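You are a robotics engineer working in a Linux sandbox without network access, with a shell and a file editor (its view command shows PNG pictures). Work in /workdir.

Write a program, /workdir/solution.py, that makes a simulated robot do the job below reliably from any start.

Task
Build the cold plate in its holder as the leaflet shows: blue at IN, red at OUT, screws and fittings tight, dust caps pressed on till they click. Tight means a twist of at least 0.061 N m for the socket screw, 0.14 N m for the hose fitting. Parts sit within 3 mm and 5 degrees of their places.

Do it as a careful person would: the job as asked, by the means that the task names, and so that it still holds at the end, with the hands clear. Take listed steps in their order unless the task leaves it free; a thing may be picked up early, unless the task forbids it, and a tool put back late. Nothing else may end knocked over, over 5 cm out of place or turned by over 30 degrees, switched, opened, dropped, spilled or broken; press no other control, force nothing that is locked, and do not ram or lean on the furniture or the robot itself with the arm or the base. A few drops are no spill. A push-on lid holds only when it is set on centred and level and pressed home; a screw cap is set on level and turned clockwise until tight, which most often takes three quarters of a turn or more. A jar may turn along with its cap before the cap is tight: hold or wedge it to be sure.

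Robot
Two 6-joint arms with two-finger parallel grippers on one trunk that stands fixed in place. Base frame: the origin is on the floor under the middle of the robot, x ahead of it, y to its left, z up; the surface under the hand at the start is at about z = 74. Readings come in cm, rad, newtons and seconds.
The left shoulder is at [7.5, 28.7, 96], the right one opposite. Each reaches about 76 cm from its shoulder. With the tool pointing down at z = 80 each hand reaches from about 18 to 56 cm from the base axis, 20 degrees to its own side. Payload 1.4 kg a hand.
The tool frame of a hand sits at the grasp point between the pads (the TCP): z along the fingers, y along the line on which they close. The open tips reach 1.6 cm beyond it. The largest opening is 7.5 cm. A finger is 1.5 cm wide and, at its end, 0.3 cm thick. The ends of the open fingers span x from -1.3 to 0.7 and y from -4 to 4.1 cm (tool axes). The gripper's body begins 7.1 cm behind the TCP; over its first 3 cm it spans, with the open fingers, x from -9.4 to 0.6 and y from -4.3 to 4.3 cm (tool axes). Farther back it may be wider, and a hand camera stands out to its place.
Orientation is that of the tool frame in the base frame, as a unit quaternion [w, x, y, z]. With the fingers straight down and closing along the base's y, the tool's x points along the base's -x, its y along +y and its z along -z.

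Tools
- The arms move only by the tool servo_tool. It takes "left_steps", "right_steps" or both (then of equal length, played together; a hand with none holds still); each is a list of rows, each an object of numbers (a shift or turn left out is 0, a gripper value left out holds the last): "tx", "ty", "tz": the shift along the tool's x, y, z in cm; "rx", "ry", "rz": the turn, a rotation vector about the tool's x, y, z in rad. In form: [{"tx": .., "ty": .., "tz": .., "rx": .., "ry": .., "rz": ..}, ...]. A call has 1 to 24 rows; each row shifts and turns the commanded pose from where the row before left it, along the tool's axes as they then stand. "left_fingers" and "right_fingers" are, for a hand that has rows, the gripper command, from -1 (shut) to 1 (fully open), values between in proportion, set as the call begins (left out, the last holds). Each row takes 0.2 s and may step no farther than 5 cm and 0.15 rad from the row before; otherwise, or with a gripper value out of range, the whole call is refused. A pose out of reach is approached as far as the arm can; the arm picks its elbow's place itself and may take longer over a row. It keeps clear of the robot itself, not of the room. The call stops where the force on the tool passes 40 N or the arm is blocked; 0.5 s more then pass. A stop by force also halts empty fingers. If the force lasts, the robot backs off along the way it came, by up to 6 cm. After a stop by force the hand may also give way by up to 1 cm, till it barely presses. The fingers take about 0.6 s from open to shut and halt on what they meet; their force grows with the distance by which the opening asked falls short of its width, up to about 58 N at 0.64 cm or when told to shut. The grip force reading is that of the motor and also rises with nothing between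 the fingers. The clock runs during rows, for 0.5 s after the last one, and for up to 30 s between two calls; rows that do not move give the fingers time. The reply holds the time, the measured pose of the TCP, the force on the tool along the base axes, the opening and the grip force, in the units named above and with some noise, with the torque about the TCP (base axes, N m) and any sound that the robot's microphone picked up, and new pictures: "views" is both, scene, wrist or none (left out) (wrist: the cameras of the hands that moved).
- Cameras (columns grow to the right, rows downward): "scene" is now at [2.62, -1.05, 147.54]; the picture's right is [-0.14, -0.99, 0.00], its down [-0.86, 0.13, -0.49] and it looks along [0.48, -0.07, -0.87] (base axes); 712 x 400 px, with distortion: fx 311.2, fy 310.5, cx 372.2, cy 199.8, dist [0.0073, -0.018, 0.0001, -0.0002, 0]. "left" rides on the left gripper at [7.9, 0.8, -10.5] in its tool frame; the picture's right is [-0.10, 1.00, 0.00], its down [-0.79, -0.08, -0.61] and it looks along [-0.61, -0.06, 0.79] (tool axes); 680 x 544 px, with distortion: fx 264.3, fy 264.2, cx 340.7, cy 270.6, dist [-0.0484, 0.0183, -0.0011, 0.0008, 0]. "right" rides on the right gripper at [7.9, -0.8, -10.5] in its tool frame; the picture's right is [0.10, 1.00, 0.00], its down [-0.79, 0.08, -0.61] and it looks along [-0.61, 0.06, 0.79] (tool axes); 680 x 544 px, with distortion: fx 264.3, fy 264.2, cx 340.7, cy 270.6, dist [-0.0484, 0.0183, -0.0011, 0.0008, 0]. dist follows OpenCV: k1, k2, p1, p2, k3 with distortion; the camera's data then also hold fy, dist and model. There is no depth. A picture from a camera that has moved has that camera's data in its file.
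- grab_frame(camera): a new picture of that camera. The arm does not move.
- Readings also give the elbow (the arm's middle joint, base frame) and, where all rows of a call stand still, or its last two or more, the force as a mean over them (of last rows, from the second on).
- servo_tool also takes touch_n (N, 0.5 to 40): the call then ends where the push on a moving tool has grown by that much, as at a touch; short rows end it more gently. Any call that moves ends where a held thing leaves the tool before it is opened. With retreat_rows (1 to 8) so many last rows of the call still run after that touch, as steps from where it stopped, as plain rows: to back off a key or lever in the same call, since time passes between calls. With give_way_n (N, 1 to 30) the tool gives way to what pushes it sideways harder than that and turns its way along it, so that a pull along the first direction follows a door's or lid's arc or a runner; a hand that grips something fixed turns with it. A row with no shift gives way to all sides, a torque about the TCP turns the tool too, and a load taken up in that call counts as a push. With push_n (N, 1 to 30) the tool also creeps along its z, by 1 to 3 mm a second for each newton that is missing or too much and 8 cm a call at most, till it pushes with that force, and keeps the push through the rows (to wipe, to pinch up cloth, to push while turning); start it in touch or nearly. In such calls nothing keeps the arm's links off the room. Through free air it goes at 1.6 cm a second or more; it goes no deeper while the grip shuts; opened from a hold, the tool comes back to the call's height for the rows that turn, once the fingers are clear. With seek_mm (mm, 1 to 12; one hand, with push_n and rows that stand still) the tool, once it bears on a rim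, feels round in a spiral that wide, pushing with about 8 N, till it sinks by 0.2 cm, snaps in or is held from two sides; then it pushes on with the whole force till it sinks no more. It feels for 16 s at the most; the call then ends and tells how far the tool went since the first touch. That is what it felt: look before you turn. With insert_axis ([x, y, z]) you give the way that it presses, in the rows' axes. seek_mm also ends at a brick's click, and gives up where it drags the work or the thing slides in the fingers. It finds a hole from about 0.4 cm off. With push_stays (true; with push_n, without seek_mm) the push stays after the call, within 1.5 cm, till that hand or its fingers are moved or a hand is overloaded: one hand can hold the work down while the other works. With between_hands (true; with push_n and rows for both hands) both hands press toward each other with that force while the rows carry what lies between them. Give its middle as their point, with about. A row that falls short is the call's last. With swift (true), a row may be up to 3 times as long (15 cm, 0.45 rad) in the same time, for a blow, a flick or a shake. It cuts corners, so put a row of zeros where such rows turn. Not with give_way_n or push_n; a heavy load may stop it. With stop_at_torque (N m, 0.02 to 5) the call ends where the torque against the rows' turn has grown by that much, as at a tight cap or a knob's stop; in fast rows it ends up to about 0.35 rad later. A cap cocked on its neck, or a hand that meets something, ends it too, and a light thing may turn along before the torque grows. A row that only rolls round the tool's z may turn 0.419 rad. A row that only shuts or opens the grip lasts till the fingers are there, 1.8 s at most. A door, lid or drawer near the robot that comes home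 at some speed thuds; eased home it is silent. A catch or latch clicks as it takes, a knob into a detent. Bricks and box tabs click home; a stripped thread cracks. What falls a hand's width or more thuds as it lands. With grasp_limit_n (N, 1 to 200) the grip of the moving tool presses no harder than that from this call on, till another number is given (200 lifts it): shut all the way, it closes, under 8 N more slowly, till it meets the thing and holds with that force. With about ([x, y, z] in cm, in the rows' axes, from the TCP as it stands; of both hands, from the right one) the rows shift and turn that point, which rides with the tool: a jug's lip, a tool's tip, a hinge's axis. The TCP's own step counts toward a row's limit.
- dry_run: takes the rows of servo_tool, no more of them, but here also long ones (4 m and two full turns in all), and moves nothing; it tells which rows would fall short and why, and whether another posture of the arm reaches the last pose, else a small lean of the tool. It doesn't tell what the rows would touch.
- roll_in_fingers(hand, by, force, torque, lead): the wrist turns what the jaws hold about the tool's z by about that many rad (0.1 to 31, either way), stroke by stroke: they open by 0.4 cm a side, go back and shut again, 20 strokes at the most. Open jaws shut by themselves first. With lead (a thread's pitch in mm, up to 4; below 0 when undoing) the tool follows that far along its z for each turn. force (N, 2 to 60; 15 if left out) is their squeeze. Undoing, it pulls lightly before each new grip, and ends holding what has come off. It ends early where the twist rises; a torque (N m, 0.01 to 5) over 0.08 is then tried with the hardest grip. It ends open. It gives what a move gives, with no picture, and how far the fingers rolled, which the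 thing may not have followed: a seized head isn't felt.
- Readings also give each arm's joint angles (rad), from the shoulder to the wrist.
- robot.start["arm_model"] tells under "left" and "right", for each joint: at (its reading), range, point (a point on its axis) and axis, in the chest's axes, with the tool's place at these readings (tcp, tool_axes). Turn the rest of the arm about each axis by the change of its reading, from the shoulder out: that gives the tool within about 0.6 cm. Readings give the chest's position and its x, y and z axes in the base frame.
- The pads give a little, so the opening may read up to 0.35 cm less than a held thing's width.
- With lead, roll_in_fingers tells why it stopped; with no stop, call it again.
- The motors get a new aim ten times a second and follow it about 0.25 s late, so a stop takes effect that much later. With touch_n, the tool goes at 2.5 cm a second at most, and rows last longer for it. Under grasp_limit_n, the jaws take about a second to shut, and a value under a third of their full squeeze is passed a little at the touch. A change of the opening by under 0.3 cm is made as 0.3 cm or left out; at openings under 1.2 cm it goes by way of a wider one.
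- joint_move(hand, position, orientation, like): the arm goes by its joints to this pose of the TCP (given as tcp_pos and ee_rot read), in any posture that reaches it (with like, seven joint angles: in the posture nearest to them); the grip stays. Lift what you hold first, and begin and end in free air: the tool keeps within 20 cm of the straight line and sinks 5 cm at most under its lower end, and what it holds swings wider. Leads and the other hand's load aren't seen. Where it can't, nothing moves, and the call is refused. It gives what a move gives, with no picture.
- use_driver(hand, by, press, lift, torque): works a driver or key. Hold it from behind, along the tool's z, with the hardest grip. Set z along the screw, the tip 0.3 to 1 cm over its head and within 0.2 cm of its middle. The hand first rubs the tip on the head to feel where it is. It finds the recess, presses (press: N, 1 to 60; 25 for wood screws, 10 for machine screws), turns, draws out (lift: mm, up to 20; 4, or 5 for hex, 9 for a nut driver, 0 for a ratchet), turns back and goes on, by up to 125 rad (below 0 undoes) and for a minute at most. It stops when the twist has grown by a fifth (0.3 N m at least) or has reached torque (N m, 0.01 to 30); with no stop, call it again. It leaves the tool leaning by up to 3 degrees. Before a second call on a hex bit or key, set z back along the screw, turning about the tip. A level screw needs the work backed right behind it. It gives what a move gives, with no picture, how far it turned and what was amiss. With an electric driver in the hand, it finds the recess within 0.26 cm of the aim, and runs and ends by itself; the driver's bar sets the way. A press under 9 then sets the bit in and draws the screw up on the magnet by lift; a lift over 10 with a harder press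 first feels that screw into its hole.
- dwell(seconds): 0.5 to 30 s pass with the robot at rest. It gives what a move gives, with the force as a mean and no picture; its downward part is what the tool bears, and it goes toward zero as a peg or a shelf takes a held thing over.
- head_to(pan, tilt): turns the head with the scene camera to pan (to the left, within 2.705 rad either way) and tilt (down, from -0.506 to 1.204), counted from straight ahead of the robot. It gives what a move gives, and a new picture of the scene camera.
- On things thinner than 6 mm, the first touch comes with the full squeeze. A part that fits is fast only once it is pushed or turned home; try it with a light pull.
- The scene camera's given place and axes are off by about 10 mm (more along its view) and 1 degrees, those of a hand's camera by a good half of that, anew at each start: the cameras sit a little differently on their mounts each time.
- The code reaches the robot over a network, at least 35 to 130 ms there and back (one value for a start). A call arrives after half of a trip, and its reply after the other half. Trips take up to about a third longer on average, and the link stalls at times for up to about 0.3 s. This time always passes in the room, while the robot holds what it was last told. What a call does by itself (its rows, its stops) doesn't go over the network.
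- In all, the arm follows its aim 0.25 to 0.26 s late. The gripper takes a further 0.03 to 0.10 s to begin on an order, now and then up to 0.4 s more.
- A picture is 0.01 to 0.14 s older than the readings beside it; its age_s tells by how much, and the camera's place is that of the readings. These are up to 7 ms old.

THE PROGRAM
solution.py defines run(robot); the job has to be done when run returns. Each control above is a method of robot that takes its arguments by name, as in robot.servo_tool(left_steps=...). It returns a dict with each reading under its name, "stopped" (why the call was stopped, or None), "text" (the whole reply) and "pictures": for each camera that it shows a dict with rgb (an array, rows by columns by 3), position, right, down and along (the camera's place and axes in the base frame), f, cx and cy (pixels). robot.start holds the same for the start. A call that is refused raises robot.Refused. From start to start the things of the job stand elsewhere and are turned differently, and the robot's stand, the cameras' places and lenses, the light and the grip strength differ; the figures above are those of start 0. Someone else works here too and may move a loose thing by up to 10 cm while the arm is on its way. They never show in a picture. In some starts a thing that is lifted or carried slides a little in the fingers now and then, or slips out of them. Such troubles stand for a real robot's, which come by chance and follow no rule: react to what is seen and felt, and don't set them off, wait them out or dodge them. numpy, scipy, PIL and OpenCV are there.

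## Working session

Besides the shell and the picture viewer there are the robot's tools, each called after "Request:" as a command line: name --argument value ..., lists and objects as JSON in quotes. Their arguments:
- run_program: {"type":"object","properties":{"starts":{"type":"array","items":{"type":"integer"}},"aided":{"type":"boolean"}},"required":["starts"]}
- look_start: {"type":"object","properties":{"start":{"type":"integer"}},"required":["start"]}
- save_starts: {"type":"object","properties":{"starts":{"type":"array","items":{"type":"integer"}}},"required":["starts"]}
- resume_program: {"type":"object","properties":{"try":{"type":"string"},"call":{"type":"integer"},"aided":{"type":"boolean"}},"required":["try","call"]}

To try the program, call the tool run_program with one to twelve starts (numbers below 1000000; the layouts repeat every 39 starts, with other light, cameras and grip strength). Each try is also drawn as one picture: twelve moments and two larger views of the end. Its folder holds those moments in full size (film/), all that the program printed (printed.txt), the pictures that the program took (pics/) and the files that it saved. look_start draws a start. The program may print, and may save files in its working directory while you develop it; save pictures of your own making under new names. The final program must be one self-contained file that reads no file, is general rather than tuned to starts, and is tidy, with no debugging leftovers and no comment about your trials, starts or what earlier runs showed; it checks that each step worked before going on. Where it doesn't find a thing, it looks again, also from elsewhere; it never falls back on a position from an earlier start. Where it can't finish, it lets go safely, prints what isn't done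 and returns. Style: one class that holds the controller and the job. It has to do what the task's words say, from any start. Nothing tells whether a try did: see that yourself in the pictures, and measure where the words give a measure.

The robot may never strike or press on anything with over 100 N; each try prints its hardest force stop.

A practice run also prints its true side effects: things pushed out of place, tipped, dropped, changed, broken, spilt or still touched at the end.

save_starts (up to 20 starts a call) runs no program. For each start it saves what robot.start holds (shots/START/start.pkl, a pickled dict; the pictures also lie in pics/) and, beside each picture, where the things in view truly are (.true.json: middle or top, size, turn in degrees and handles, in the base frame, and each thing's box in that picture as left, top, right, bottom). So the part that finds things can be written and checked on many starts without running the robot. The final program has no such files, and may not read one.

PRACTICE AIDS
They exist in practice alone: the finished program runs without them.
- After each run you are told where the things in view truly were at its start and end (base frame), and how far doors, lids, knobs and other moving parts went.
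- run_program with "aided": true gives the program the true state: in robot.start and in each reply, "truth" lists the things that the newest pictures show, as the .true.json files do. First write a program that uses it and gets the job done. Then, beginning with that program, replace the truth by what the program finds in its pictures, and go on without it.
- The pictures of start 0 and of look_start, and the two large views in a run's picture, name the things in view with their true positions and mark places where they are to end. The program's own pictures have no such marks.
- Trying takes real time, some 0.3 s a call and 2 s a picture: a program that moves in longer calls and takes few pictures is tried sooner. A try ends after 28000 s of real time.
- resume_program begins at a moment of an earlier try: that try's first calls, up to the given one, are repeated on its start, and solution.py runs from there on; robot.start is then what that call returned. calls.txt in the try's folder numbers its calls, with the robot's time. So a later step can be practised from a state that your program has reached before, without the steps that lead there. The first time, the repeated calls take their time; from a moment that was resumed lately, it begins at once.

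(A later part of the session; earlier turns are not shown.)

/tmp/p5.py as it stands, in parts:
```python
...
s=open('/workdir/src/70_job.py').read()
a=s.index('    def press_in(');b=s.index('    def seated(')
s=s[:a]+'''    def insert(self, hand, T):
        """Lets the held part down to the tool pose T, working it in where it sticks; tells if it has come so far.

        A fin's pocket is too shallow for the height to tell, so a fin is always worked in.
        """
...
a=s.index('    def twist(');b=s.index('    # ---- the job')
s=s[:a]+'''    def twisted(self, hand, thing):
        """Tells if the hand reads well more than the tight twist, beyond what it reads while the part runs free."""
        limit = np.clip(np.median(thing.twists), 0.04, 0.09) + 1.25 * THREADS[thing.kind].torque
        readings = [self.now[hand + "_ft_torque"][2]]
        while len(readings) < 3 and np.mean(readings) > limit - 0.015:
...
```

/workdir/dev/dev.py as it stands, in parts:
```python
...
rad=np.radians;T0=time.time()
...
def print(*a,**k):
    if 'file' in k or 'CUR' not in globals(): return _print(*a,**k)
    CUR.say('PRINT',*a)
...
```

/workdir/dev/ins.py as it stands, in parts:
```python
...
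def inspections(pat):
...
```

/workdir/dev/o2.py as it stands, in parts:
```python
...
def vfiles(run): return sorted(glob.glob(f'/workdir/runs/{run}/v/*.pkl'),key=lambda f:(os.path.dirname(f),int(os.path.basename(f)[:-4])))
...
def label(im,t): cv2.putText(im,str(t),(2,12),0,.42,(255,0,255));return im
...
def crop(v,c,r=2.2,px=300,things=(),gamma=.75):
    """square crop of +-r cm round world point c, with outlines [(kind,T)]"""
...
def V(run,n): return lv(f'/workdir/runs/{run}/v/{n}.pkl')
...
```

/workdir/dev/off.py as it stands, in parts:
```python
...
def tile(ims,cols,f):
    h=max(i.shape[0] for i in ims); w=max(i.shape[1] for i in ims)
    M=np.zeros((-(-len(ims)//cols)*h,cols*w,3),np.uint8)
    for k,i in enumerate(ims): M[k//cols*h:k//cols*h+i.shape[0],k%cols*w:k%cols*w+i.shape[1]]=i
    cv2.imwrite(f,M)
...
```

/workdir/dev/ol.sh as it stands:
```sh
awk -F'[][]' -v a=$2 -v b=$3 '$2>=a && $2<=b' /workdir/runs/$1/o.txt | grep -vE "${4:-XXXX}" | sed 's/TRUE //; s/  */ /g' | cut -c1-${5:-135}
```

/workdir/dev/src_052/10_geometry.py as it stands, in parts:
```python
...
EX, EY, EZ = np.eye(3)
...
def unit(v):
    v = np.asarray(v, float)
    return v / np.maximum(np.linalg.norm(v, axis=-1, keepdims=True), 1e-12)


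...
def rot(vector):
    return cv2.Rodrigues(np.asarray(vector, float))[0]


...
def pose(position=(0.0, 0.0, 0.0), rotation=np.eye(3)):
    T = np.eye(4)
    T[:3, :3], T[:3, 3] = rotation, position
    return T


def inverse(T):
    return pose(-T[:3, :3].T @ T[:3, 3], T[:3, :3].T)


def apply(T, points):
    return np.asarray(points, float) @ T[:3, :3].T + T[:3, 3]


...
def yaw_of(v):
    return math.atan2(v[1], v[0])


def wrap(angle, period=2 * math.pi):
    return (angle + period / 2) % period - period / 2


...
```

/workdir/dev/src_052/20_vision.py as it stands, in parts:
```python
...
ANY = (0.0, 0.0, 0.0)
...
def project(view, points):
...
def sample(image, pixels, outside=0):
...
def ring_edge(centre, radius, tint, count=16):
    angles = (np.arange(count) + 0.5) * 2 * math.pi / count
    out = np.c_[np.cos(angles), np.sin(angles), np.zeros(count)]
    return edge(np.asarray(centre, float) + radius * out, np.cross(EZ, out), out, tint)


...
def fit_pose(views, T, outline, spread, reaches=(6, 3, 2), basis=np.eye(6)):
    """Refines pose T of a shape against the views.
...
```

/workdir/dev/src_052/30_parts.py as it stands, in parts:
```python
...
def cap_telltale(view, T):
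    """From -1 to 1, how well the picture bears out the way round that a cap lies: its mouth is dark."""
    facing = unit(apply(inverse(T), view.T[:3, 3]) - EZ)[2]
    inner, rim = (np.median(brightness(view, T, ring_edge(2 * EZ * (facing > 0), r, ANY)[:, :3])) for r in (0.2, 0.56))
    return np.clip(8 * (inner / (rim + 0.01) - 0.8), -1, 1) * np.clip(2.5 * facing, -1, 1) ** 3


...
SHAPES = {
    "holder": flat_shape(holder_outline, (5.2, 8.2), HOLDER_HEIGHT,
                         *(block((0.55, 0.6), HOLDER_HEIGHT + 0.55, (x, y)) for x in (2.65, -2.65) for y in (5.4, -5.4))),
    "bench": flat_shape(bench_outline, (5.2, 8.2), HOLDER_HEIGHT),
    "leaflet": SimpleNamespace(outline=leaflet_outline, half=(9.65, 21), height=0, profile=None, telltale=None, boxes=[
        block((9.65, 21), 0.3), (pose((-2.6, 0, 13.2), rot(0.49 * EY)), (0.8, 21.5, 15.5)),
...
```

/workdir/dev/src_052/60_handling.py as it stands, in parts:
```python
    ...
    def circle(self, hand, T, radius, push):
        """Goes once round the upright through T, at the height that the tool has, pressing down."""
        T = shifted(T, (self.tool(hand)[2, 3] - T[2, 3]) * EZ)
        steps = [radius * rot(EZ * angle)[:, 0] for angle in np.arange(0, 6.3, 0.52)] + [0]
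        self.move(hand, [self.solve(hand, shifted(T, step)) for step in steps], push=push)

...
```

```bash
cd /workdir; bash dev/ol.sh 052_start203 1268 1530 'settle True|find True|UNSEEN|witness' 125 | sed 's/(.*|y[^ ]* /(/' | head -75; cat /tmp/pl1.txt | wc -l
```

```text
[1270] lower 0.09 3 calls
[1277] inspect red cap True 0.60 s0.5 (t90.0@-74) d[ 1.81 -1.29 -1.5 ] y15.0 t90 z[73.8, 75.6]
[1277] plan red cap (t90.0@-74) left way0 lean-21 m7.01 f0.0 
[1285] lower -0.11 1 calls
[1288] take True w1.34
[1295] grasp 0.86 2 0.4 0.2 1.8 -0.0 -1.3 0.1 (t1.4@138) d[ 0.26 -0. -0.49] y120.0 t178 z[81.3, 83.4]
[1304] grasp 0.86 2 0.1 0.1 0.2 -0.1 0.3 0.1 (t0.1@-138) d[0.76 0.11 0.07] y120.0 t179 z[80.3, 82.4]
[1307] lower 1.15 3 calls
[1308] circle 0.1 2 z80.23 [2.0, -1.1, -1.7]
[1309] circle 0.2 3 z80.20 [3.1, -0.4, -0.7]
[1310] circle 0.3 4 z80.14 [3.3, -1.1, 0.7]
[1313] grasp 0.9 2 0.0 0.0 -0.3 0.0 -0.2 -0.0 (t0.2@90) d[ 0.67 -0.66 -0.21] y120.0 t180 z[80.9, 82.9
[1316] grasp 0.88 2 0.0 0.0 0.1 0.0 -0.0 -0.0 (t0.0@109) d[ 0.37 -0.6 0.06] y120.0 t180 z[80.3, 82.4]
[1319] lower 1.15 3 calls
[1320] circle 0.1 2 z80.24 [3.7, -1.1, -0.8]
[1321] circle 0.2 3 z80.22 [3.5, -0.8, -0.5]
[1322] circle 0.3 4 z80.19 [3.9, -0.4, 1.2]
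[1325] grasp 0.91 2 -0.1 0.0 -0.0 0.0 -0.3 -0.0 (t0.3@142) d[ 1.08 -0.34 -0.55] y120.0 t180 z[81.0, 8
[1331] grasp 0.9 2 0.1 -0.0 -0.1 0.0 0.4 -0.0 (t0.5@-40) d[ 0.53 -0.01 -0.54] y120.0 t179 z[80.4, 82.
[1334] lower 1.15 3 calls
[1335] circle 0.1 2 z80.24 [3.5, -0.5, -1.2]
[1336] circle 0.2 3 z80.16 [1.8, -0.5, 0.7]
[1337] circle 0.3 4 z80.16 [2.2, -1.2, 0.3]
[1340] grasp 0.89 2 0.1 0.0 -0.2 0.0 -0.2 -0.0 (t0.5@153) d[ 0.37 -0.54 -0.73] y120.0 t179 z[81.0, 83
[1345] grasp 0.91 2 0.0 -0.0 0.1 0.0 -0.2 -0.0 (t0.4@122) d[ 0.62 -0.95 -0.71] y120.0 t179 z[80.5, 82
[1348] lower 1.12 3 calls
[1349] circle 0.1 2 z80.21 [4.2, -1.2, -1.8]
[1350] circle 0.2 3 z80.18 [3.1, -0.2, -0.2]
[1351] circle 0.3 4 z80.14 [3.3, -1.2, 0.4]
[1352] PRINT Mishap: the red cap does not go into its seat
[1359] lower -0.01 2 calls
[1366] inspect red cap True 0.85 s-0.2 (t90.0@60) d[ 1.8 0.06 -2.32] y149.0 t90 z[73.8, 75.6]
[1366] plan red cap (t90.0@60) left way0 lean-21 m7.00 f0.0 
[1373] lower -0.04 1 calls
[1376] take True w1.37
[1382] grasp 0.81 2 -0.2 0.2 2.2 -0.0 -2.5 0.1 (t2.5@140) d[ 1.29 -1. -0.73] y123.0 t180 z[81.3, 83.4
[1389] grasp 0.83 2 -0.3 0.1 0.6 -0.0 -0.8 0.0 (t1.1@144) d[ 0.43 -0.36 -0.65] y123.0 t178 z[80.4, 82
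[1394] grasp 0.83 2 0.7 0.0 -0.9 -0.0 1.6 0.0 (t1.8@-43) d[ 0.76 -0.99 0.3 ] y123.0 t176 z[80.1, 82.2
[1401] grasp 0.7 2 -0.1 0.0 -0.0 0.0 -0.5 0.0 (t0.5@147) d[ 1.41 -0.48 -0.42] y124.0 t178 z[80.4, 82.
[1404] lower 1.07 3 calls
[1405] circle 0.1 2 z80.17 [2.5, -0.2, -2.3]
[1406] circle 0.2 3 z80.13 [2.4, -0.9, -0.3]
[1407] circle 0.3 4 z80.07 [4.4, -0.1, 0.4]
[1410] grasp 0.84 2 -0.4 0.0 0.1 0.0 -0.1 -0.0 (t0.7@154) d[ 1.11 -0.78 -0.25] y123.0 t177 z[81.1, 83
[1416] grasp 0.82 2 -0.3 -0.0 0.4 0.0 -1.2 -0.0 (t1.3@142) d[ 0.62 -0.79 -0.31] y123.0 t177 z[80.3, 8
[1422] grasp 0.84 2 -0.1 -0.0 0.3 -0.0 -0.6 0.0 (t0.8@130) d[ 0.23 -0.27 -0.67] y123.0 t176 z[80.2, 8
[1427] grasp 0.74 2 0.0 -0.0 -0.0 -0.0 0.2 0.0 (t0.4@-47) d[ 0.37 -0.18 -0.93] y123.0 t175 z[80.1, 82
[1429] lower 1.23 2 calls
[1430] circle 0.1 2 z80.25 [1.9, -0.6, 0.4]
[1431] circle 0.2 3 z80.23 [2.9, -1.4, -0.7]
[1432] circle 0.3 4 z80.16 [2.6, -1.3, 0.7]
[1435] grasp 0.81 2 0.1 -0.0 -0.5 0.0 -0.0 -0.0 (t0.2@117) d[ 0.36 -0.83 -0.47] y122.0 t174 z[81.0, 8
[1438] grasp 0.81 2 -0.0 -0.0 0.0 -0.0 -0.3 0.0 (t0.1@138) d[ 0.77 -0.32 -0.46] y122.0 t174 z[80.4, 8
[1445] grasp 0.75 2 -0.2 0.0 0.1 -0.0 0.5 0.0 (t0.4@-47) d[ 0.33 -0.86 -0.2 ] y122.0 t174 z[80.1, 82.
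[1447] lower 1.22 2 calls
[1448] circle 0.1 2 z80.29 [2.1, -1.8, -1.6]
[1449] circle 0.2 3 z80.25 [3.5, -1.5, 0.0]
[1450] circle 0.3 4 z80.20 [3.4, -1.0, -0.1]
[1453] grasp 0.84 2 0.2 -0.0 -0.5 0.0 0.4 -0.0 (t0.1@-148) d[ 0.79 -0.97 -0.54] y122.0 t174 z[81.1, 8
[1463] grasp 0.83 2 -0.1 0.0 0.1 -0.0 -0.5 0.0 (t0.6@142) d[ 0.2 -0.67 -0.45] y122.0 t174 z[80.4, 82.
[1466] lower 1.15 3 calls
[1467] circle 0.1 2 z80.25 [2.6, -1.5, -0.8]
[1468] circle 0.2 3 z80.21 [2.6, -0.5, -0.1]
[1469] circle 0.3 4 z80.15 [2.5, -0.8, 1.3]
[1470] PRINT Mishap: the red cap does not go into its seat
[1476] lower 0.02 2 calls
[1483] inspect red cap True 0.96 s0.5 (t89.6@-120) d[ 1.02 0.02 -1.43] y149.0 t90 z[73.8, 75.6]
[1483] plan red cap (t89.6@-120) left way0 lean-21 m6.79 f0.0 
[1490] lower -0.03 1 calls
[1493] take True w1.37
[1500] grasp 0.74 2 0.1 0.1 0.6 -0.0 -0.3 0.1 (t0.4@162) d[ 0.78 -0.48 0.3 ] y117.0 t1 z[81.4, 83.5]
[1508] grasp 0.72 2 0.1 0.0 -0.1 -0.0 0.1 0.0 (t0.2@168) d[0.78 0.05 0.63] y118.0 t1 z[80.5, 82.5]
[1512] grasp 0.71 2 0.0 0.0 0.1 -0.0 -0.4 0.0 (t0.4@108) d[0.18 0.05 0.37] y117.0 t1 z[80.4, 82.5]
[1516] lower -0.16 4 calls
[1518] grasp 0.73 2 0.5 0.1 0.1 -0.0 -0.2 0.0 (t0.7@139) d[ 1.44 -0.28 1.05] y117.0 t1 z[78.8, 80.8]
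1
```

```bash
cd /workdir && bash dev/ol.sh 052_start222 1085 1330 'settle True|find True|UNSEEN|witness|circle|lower' 125 | sed 's/(.*|y[^ ]* /(/' | grep -vE "grasp" | head; bash dev/ol.sh 052_start222 1085 1330 'settle True|find True|UNSEEN|witness|circle|lower' 125 | sed 's/(.*|y[^ ]* /(/' | grep -E "grasp" | awk 'NR%5==1' | head -6; python - <<'E'
exec(open('/workdir/dev/o2.py').read())
def near(r,a,b): return [(r,n) for n in (int(os.path.basename(f)[:-4]) for f in vfiles(r)) if a<=n<=b]
r='052_start203'
it=near(r,1273,1277)+near(r,1362,1366)+near(r,1479,1483)+near(r,1303,1304)
ims=[]
for run,n in it:
    v=V(run,n);k,T=[(k,T) for k,T in v.things if k=='red cap'][0]
    ims.append(label(crop(v,apply(T,EZ),2.2,280,[]),f'{n} {cap_telltale(v,T):.2f}'))
tile(ims,4,'/tmp/a.png')
E
```

```text
[1089] take True w1.36
[1160] PRINT Mishap: the red cap does not go into its seat
[1173] inspect red cap True 0.92 s0.9 (t90.2@-15) d[ 2.77 1.1 -1.34] y-106.0 t90 z[73.8, 75.7]
[1173] plan red cap (t90.0@120)
[1187] take True w1.36
[1200] inspect red cap True 0.74 s0.5 (t90.0@-60) d[ 0.31 -4.54 -1.79] y29.0 t90 z[73.8, 75.6]
[1200] plan red cap (t90.0@-60) left way0 lean-21 m7.01 f0.0 
[1210] take True w1.36
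[1300] PRINT Mishap: the red cap does not go into its seat
[1312] inspect red cap True 0.90 s0.4 (t90.2@-120) d[1.48 0.5 0.27] y149.0 t90 z[73.8, 75.6]
[1096] grasp 0.8 2 -0.2 0.0 -0.2 -0.0 -1.1 -0.0 (t1.5@-91) d[-0.16 -1.17 -1.05] y71.0 t179 z[81.2, 8
[1138] grasp 0.74 2 0.2 -0.0 -0.2 0.0 -0.1 0.0 (t0.0@-141) d[-0.42 -0.71 -0.97] y71.0 t179 z[80.4, 8
[1224] grasp 0.81 2 0.3 0.1 0.1 -0.0 0.2 0.0 (t0.2@-94) d[ 0.39 -0.05 0.05] y120.0 t180 z[80.1, 82.2
[1262] grasp 0.71 2 0.0 0.0 -0.0 0.0 -0.2 -0.0 (t0.1@-47) d[-0.23 -0.8 -0.57] y120.0 t180 z[80.3, 82
[1293] grasp 0.72 2 0.3 0.0 -0.2 0.0 0.7 -0.0 (t0.8@-54) d[-0.11 -0.76 -0.15] y120.0 t179 z[80.3, 82
```

View /tmp/a.png

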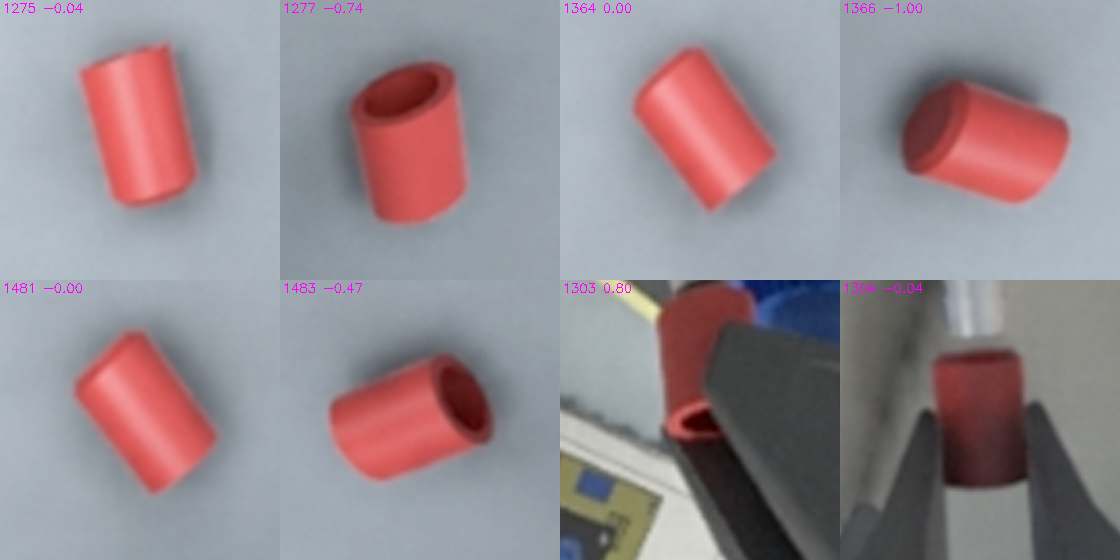

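```bash
cd /workdir; cat dev/ins.py; cat /tmp/pl1.txt; pgrep -f dev/pl.py
```

```text
# all recorded inspections: (run, kind, ok, score, T, view files, things, true distance)
exec(open('/workdir/dev/o2.py').read())
import re
def parse(l):
    x,y,z,yw,t,a=map(float,re.search(r'\(([-\d.]+),([-\d.]+),([-\d.]+)\|y([-\d.]+) t([-\d.]+)@([-\d.]+)\)',l).groups())
    if t>20: return pose((x,y,z),rot(EZ*rad(a))@rot(EY*rad(t)))
    return pose((x,y,z),rot(rad(t)*np.cross(EZ,rot(EZ*rad(a))[:,0]))@rot(EZ*rad(yw)))
def inspections(pat):
    for d in sorted(glob.glob(f'/workdir/runs/{pat}')):
        prev=0
        for l in open(d+'/o.txt'):
            if not l.startswith('['):continue
            n=int(l[1:l.index(']')]);m=re.search(r'inspect (.*) (True|False) (\S+) s(\S+)',l)
            if m:
                vs=[k for k in range(max(prev+1,n-4),n+1) if os.path.exists(f'{d}/v/{k}.pkl')][-2:]
                td=re.search(r'TRUE d\[(.*?)\]',l);dv=np.array(td.group(1).split(),float)/10 if td else np.full(3,99.);td=norm(dv);tt=re.search(r' t(\d+) z',l)
                if vs: yield SimpleNamespace(run=os.path.basename(d),n=n,kind=m.group(1),ok=m.group(2)=='True',score=float(m.group(3)),T=parse(l),vs=vs,td=td,dv=dv,tilt=tt and int(tt[1]))
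            prev=n
def world(v):
    global CUR
    CUR=s=Dev(SimpleNamespace(start=START));s.say=lambda *a:None
    s.things=[make_thing(k,T,FIXTURES if k=='fixtures' else None) for k,T in v.things];s.holder=s.things[0];s.holder.fitted=True;return s
START=pickle.load(open('/workdir/shots/0/start.pkl','rb'))
0 [48. -2.] Bl33e1.19fr22fl36Gr33e1.35Ml2>r25e1.20Sr-21Sr-21Sr-24Sr28Fr5>r-24Fr-24Cr45>l-21Cr30 20s
1 [48.  3.] Bl22e1.19fl25fl19Gl22e1.19Ml7e0.84Sr13>r-21Sr-15Sr-21Sr42>r-21Fr25Fr-30Cr36Cr25>l-21 22s
6779
```

```bash
cd /workdir && cat > dev/cw.py <<'E'
# cap way-round test set
exec(open('/workdir/dev/ins.py').read())
def capset():
    out=[]
    for pat in('048_*','052_*','045_*'):
        for I in inspections(pat):
            if 'cap' not in I.kind or not I.ok or I.td>.8 or I.tilt is None or abs(I.tilt-90)>5 or len(I.vs)<2: continue
            l=[x for x in open(f'/workdir/runs/{I.run}/o.txt') if x.startswith(f'[{I.n}] inspect {I.kind}')][0]
            I.yaw=float(re.search(r'\] y(\S+) t',l)[1]);I.sign=float(re.search(r' s(\S+) \(',l)[1]);I.rel=np.degrees(wrap(yaw_of(I.T[:3,2])-rad(I.yaw+90)));out.append(I)
    return out
FLIP=pose((0,0,2),rot(np.pi*EX))
if __name__=='__main__':
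    S=capset();print(len(S),np.histogram([abs(I.rel) for I in S],[0,10,30,60,120,150,170,181])[0])
    W=[I for I in S if abs(I.rel)>30];ims=[]
    for I in W[:18]:
        v=V(I.run,I.vs[-1]);im=crop(v,apply(I.T,EZ),2.0,190,[]);c=apply(I.T,EZ);u=project(v,np.array([c,apply(I.T,2*EZ)]));h=2*v.f[0]/((c-v.T[:3,3])@v.T[:3,2])
        cv2.circle(im,tuple(int(x) for x in 95+(u[1]-u[0])*95/h),2,(0,255,0),-1);ims.append(label(im,f'{I.run[9:]} {I.n} {I.score} {I.sign} {I.rel:.0f}'))
    tile(ims,6,'/tmp/a.png')
E
python dev/cw.py; wc -l /tmp/pl1.txt
```

```text
136 [29  1  0 83  0  0 23]
3 /tmp/pl1.txt
```

View /tmp/a.png

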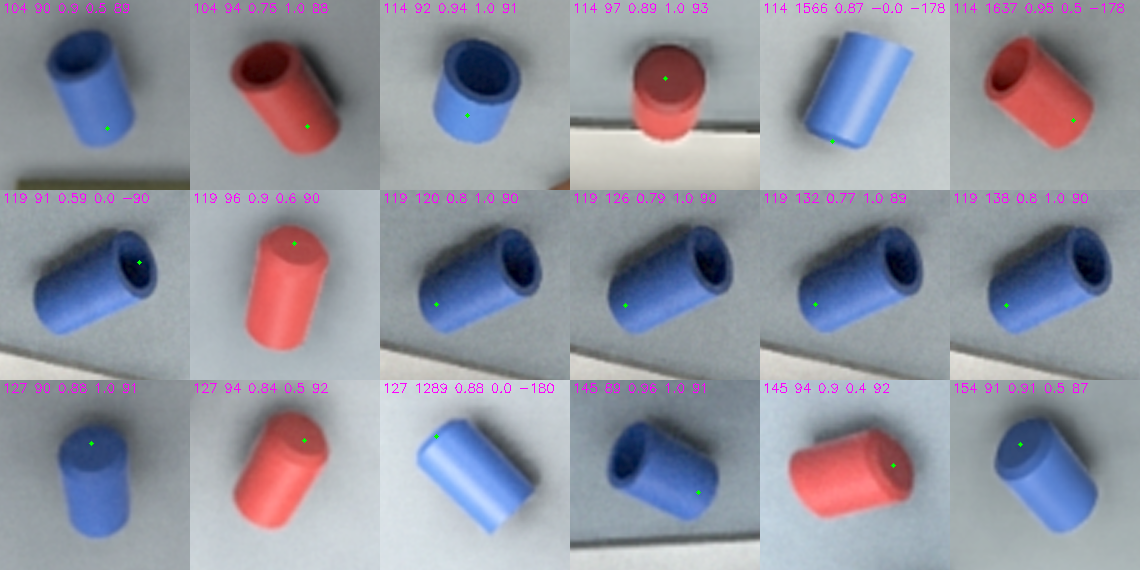

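```bash
cd /workdir && cat > dev/cw2.py <<'E'
__name__='x';exec(open('/workdir/dev/cw.py').read())
S=capset();R=[]
for I in S:
    vs=[V(I.run,n) for n in I.vs];sh=SHAPES[I.kind];fits=[]
    for T in (I.T,I.T@FLIP):
        f=fit_pose(vs,T,sh.outline,(0.5,0.5,0.3,0.06,0.06,0.2),(6,3,2,2))
        si=[fit_pose([v],f.T,sh.outline,(0.07,)*3,(3,2),np.eye(6)[:,:3]) for v in vs]
        fits.append(SimpleNamespace(T=f.T,score=sum(o.score*o.count for o in si)/max(sum(o.count for o in si),1),Ts=[o.T for o in si]))
    fac=[unit(apply(inverse(I.T),v.T[:3,3])-EZ)[2] for v in vs];k=int(np.argmax(np.abs(fac)));v=vs[k];row=[]
    for f in fits:
        T=f.Ts[k];fa=unit(apply(inverse(T),v.T[:3,3])-EZ)[2]
        g=lambda r:sample(v.image,project(v,apply(T,ring_edge(2*EZ*(fa>0),r,ANY)[:,:3]))).mean(1)
        row+=[f.score,fa,np.median(g(.2))/np.median(g(.58)),np.percentile(np.r_[g(.1),g(.3)],25)/np.percentile(g(.58),35),np.mean([cap_telltale(w,f.T) for w in vs]),np.median(g(.35))/np.median(g(.58))]
    R.append((I.run,I.n,I.kind,row,I.T,I.vs[k]))
pickle.dump(R,open('/tmp/cw.pkl','wb'))
E
python dev/cw2.py; python - <<'E'
import pickle,numpy as np
np.set_printoptions(precision=2,suppress=True,linewidth=200)
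R=pickle.load(open('/tmp/cw.pkl','rb'));A=np.array([r[3] for r in R])
print('facing',np.histogram(abs(A[:,1]),[0,.1,.2,.3,.4,.5,1])[0])
m=abs(A[:,1])>.25
for c in (2,3):
  for nm,sel in(('est mouth',A[:,1]<0),('est closed',A[:,1]>0)):
    print(c,nm,np.histogram(np.minimum(A[m&sel,c],A[m&sel,c+6]),np.arange(.3,1.25,.05))[0])
print('score diff',np.histogram(A[:,0]-A[:,6],[-1,-.1,-.05,0,.05,.1,.2,1])[0])
for r in R:
    a=np.array(r[3]);x=min(a[3],a[9])
    if a[0]-a[6]<0.0 or (abs(a[1])>.25 and (x<.8)!=(a[1]<0)): print(r[0][-3:],r[1],r[2][0],a)
E
```

```text
facing [  1   5   2  10  10 108]
2 est mouth [15  9  5 14  7  2  1  3  0  1  0  0  0  0  0  0  0  0]
2 est closed [ 0  0  0  0  0  0  1  5  7 23 13  5  4  5  1  0  0  0]
3 est mouth [14  8  9  9  6  3  3  1  1  0  1  0  0  0  0  0  0  0]
3 est closed [ 0  0  0  0  0  0  1  3  2  6 15 10 11  6  4  3  3  0]
score diff [ 6  9 27 34 33 25  2]
114 97 r [ 0.76  0.95  1.03  1.19  0.77  1.01  0.92 -0.95  0.98  1.14 -1.    0.95]
119 91 b [ 0.52  0.75  1.    1.01  0.    0.99  0.59 -0.72  1.01  1.01  0.    1.  ]
119 159 b [ 0.84  0.82  0.76  0.79  0.65  0.77  0.8  -0.83  0.84  1.   -0.56  0.86]
119 1010 b [ 0.86  0.51  0.93  1.06  1.    0.93  0.87 -0.51  0.95  1.02 -0.99  1.01]
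119 1023 b [ 0.87  0.51  0.89  1.02  1.    0.9   0.89 -0.52  0.93  1.01 -0.88  1.02]
119 1048 b [ 0.84  0.54  0.8   0.76  0.5   0.81  0.79 -0.53  0.95  0.96 -0.5   0.95]
127 90 b [ 0.82  0.82  0.89  0.95  1.    0.88  0.82 -0.81  0.92  0.99 -1.    0.92]
127 94 r [ 0.63  0.65  0.77  0.91  0.52  0.78  0.79 -0.67  0.97  1.05 -0.53  1.01]
145 94 r [ 0.87  0.6   0.73  0.82  0.2   0.73  0.9  -0.62  0.91  1.05 -0.16  0.95]
t82 92 r [ 0.82  0.83  0.82  0.96  0.55  0.82  0.91 -0.85  0.9   1.05 -0.49  0.9 ]
t82 1454 b [ 0.79  0.52  0.96  1.06  0.5   1.05  0.88 -0.51  0.95  1.06 -0.5   1.02]
t84 89 b [ 0.83  0.59  0.77  0.8   0.61  0.64  0.92 -0.6   0.67  0.69 -0.03  0.58]
t93 1408 r [ 0.85  0.55  0.74  0.82  0.38  0.74  0.86 -0.57  0.92  1.01 -0.54  0.94]
t93 1513 r [ 0.73  0.66  0.79  0.92  0.67  0.78  0.83 -0.66  1.02  1.05 -0.68  1.05]
t95 91 b [ 0.8  -0.83  0.26  0.21  0.56  0.32  0.8   0.82  0.34  0.31 -0.47  0.44]
t95 1201 b [ 0.86  0.58  0.81  0.81  0.85  0.8   0.87 -0.58  0.94  1.   -1.    0.93]
t95 1298 b [ 0.89  0.58  0.8   0.83  1.    0.81  0.9  -0.59  0.86  1.   -0.82  0.87]
t97 152 b [ 0.49  1.    1.21  1.22  1.    1.12  0.58 -1.    1.21  1.23 -1.    1.11]
203 98 r [ 0.54 -0.54  0.51  0.57  0.5   0.52  0.55  0.53  0.63  0.65 -0.2   0.65]
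203 141 b [ 0.76  0.53  0.8   0.84  0.5   0.81  0.85 -0.54  0.9   1.02 -0.46  0.95]
203 1277 r [ 0.6   0.6   0.69  0.78  0.51  0.62  0.57 -0.61  0.61  0.65  0.13  0.56]
203 1366 r [ 0.74 -0.6   0.84  1.   -0.06  0.91  0.71  0.58  0.78  0.83  0.28  0.79]
211 94 r [ 0.8   0.83  0.99  1.12  1.    0.95  0.92 -0.84  0.99  1.05 -1.    0.97]
215 97 b [ 0.79  0.72  0.76  0.89  0.67  0.75  0.85 -0.72  0.92  1.07 -0.9   0.94]
216 99 b [ 0.78  0.85  0.8   0.92  1.    0.77  0.83 -0.86  0.92  1.1  -0.9   0.91]
216 155 b [ 0.58  0.54  0.82  0.89  0.5   0.81  0.59 -0.54  0.96  1.01 -0.5   0.97]
217 89 b [ 0.8   0.87  1.01  1.13  1.    0.99  0.89 -0.87  0.94  1.15 -1.    0.94]
218 93 r [ 0.94  0.58  0.75  0.74  0.49  0.74  0.89 -0.59  0.88  0.97 -0.46  0.88]
222 149 b [ 0.81  0.72  0.8   0.91  1.    0.77  0.92 -0.73  0.9   1.03 -0.85  0.93]
222 1200 r [ 0.75  0.58  0.81  0.79  0.5   0.69  0.69 -0.59  0.68  0.69  0.03  0.6 ]
222 1312 r [ 0.9   0.56  0.75  0.76  0.42  0.76  0.71 -0.56  0.67  0.79 -0.38  0.72]
224 88 b [ 0.79  0.57  0.79  0.82  0.61  0.8   0.77 -0.57  0.77  0.77 -0.54  0.8 ]
224 1239 r [ 0.79 -0.46  0.36  0.42  0.52  0.51  0.9   0.47  0.34  0.42 -0.51  0.41]
225 95 b [ 0.76  0.59  0.77  0.85  0.28  0.79  0.79 -0.58  0.99  1.05 -0.5   0.99]
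225 100 r [ 0.79  0.53  0.97  1.05  0.41  1.    0.88 -0.53  0.97  1.05 -0.3   1.01]
225 142 b [ 0.83  0.92  0.97  1.11  1.    0.97  0.88 -0.92  0.94  1.05 -0.98  0.94]
115 88 b [ 0.73  0.59  0.73  0.8   0.26  0.75  0.77 -0.61  0.95  1.03 -0.93  0.98]
t78 88 b [ 0.85  0.63  0.83  0.84  0.53  0.85  0.86 -0.65  0.96  1.01 -1.    0.96]
t80 95 b [ 0.82 -0.38  0.44  0.42  0.68  0.52  0.84  0.38  0.42  0.43 -0.74  0.48]
t80 1195 r [ 0.86  0.27  0.83  0.81  0.12  0.8   0.89 -0.27  0.82  0.68 -0.13  0.79]
t80 1222 r [ 0.93  0.42  0.77  0.77  0.47  0.7   0.97 -0.44  0.75  0.71 -0.4   0.73]
t80 1242 b [ 0.79 -0.4   0.35  0.33  0.54  0.51  0.79  0.4   0.38  0.37 -0.77  0.53]
t80 1324 b [ 0.74 -0.42  0.27  0.26  0.54  0.48  0.76  0.42  0.4   0.35 -0.74  0.57]
t80 1352 r [ 0.9   0.56  0.78  0.86  0.49  0.78  0.9  -0.59  0.94  1.06 -0.49  0.94]
t80 1378 r [ 0.89  0.58  0.78  0.78  0.5   0.78  0.9  -0.59  0.9   0.99 -0.49  0.9 ]
t80 1403 b [ 0.78 -0.38  0.3   0.3   0.66  0.45  0.79  0.38  0.36  0.34 -0.72  0.47]
t80 1429 b [ 0.75 -0.38  0.31  0.31  0.48  0.44  0.75  0.39  0.41  0.42 -0.77  0.54]
t80 1433 r [ 0.77 -0.57  0.33  0.3   0.5   0.4   0.79  0.56  0.33  0.49 -0.5   0.36]
t86 97 r [ 0.59 -0.58  0.5   0.55  0.49  0.5   0.62  0.58  0.61  0.73  0.13  0.62]
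t88 92 b [ 0.88  0.66  0.83  0.89  1.    0.83  0.92 -0.68  0.95  1.04 -1.    0.96]
```

```bash
cd /workdir && cat > dev/cw3.py <<'E'
__name__='x';exec(open('/workdir/dev/cw.py').read())
R=pickle.load(open('/tmp/cw.pkl','rb'));F=[];ims=[]
for run,n,kind,row,T,k in R:
    v=V(run,k)
    if abs(row[1])<.25 or row[0]<.5: continue
    if run.endswith('119') and n==91: continue
    fa=unit(apply(inverse(T),v.T[:3,3])-EZ)[2];mouth=(fa<0)!=((run[-3:],n) in(('203',1277),('203',1366),('222',1200)))
    sh=np.array(list(itertools.product(np.arange(-.15,.16,.05),np.arange(-.15,.16,.05),[0])))
    def g(r): return sample(v.image,project(v,apply(T,sh[:,None]+ring_edge(2*EZ*(fa>0),r,ANY)[:,:3])))
    i,o,c=g(.36),g(.6),g(.15);viv=np.ptp(o,axis=2)>.35*o.max(2);f=[]
    for red in(np.max,np.mean,np.min):
        r=np.where(viv,red(i,2)/red(o,2),1)
        f+=[np.percentile(r,70,axis=1).min(),np.median(r,axis=1).min(),np.percentile(red(np.r_[i[24],c[24]],1),15)/np.median(red(o[24],1))]
    F.append([mouth]+f);ims.append((run,k,T))
F=np.array(F);m=F[:,0]>0
for c in range(1,10): print(c,'mouth',np.sort(F[m,c])[-5:],'closed',np.sort(F[~m,c])[:5])
c=int(sys.argv[1]);o=list(np.where(m)[0][np.argsort(-F[m,c])[:6]])+list(np.where(~m)[0][np.argsort(F[~m,c])[:6]])
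tile([label(crop(V(*ims[j][:2]),apply(ims[j][2],EZ),2.0,190,[]),f'{ims[j][0][9:]} {ims[j][1]} {F[j,c]:.2f}') for j in o],6,'/tmp/a.png')
E
python dev/cw3.py 4
```

```text
1 mouth [0.92 0.96 0.99 1.   1.  ] closed [0.89 0.92 0.96 0.97 0.98]
2 mouth [0.74 0.75 0.76 0.94 0.97] closed [0.68 0.78 0.82 0.83 0.84]
3 mouth [0.74 0.74 0.75 0.83 0.86] closed [0.67 0.69 0.75 0.77 0.77]
4 mouth [0.72 0.75 0.8  0.9  1.  ] closed [0.7  0.71 0.8  0.81 0.83]
5 mouth [0.56 0.61 0.63 0.85 0.97] closed [0.54 0.65 0.69 0.71 0.73]
6 mouth [0.54 0.56 0.58 0.63 0.63] closed [0.59 0.62 0.63 0.64 0.65]
7 mouth [0.53 0.54 0.84 1.    nan] closed [0.32 0.52 0.62 0.66 0.68]
8 mouth [0.38 0.44 0.77 0.97  nan] closed [0.18 0.47 0.53 0.56 0.57]
9 mouth [0.31 0.31 0.35 0.41 0.65] closed [0.22 0.38 0.45 0.48 0.51]/workdir/dev/cw3.py:12: RuntimeWarning: divide by zero encountered in divide
  r=np.where(viv,red(i,2)/red(o,2),1)
/workdir/dev/cw3.py:12: RuntimeWarning: invalid value encountered in divide
  r=np.where(viv,red(i,2)/red(o,2),1)
```

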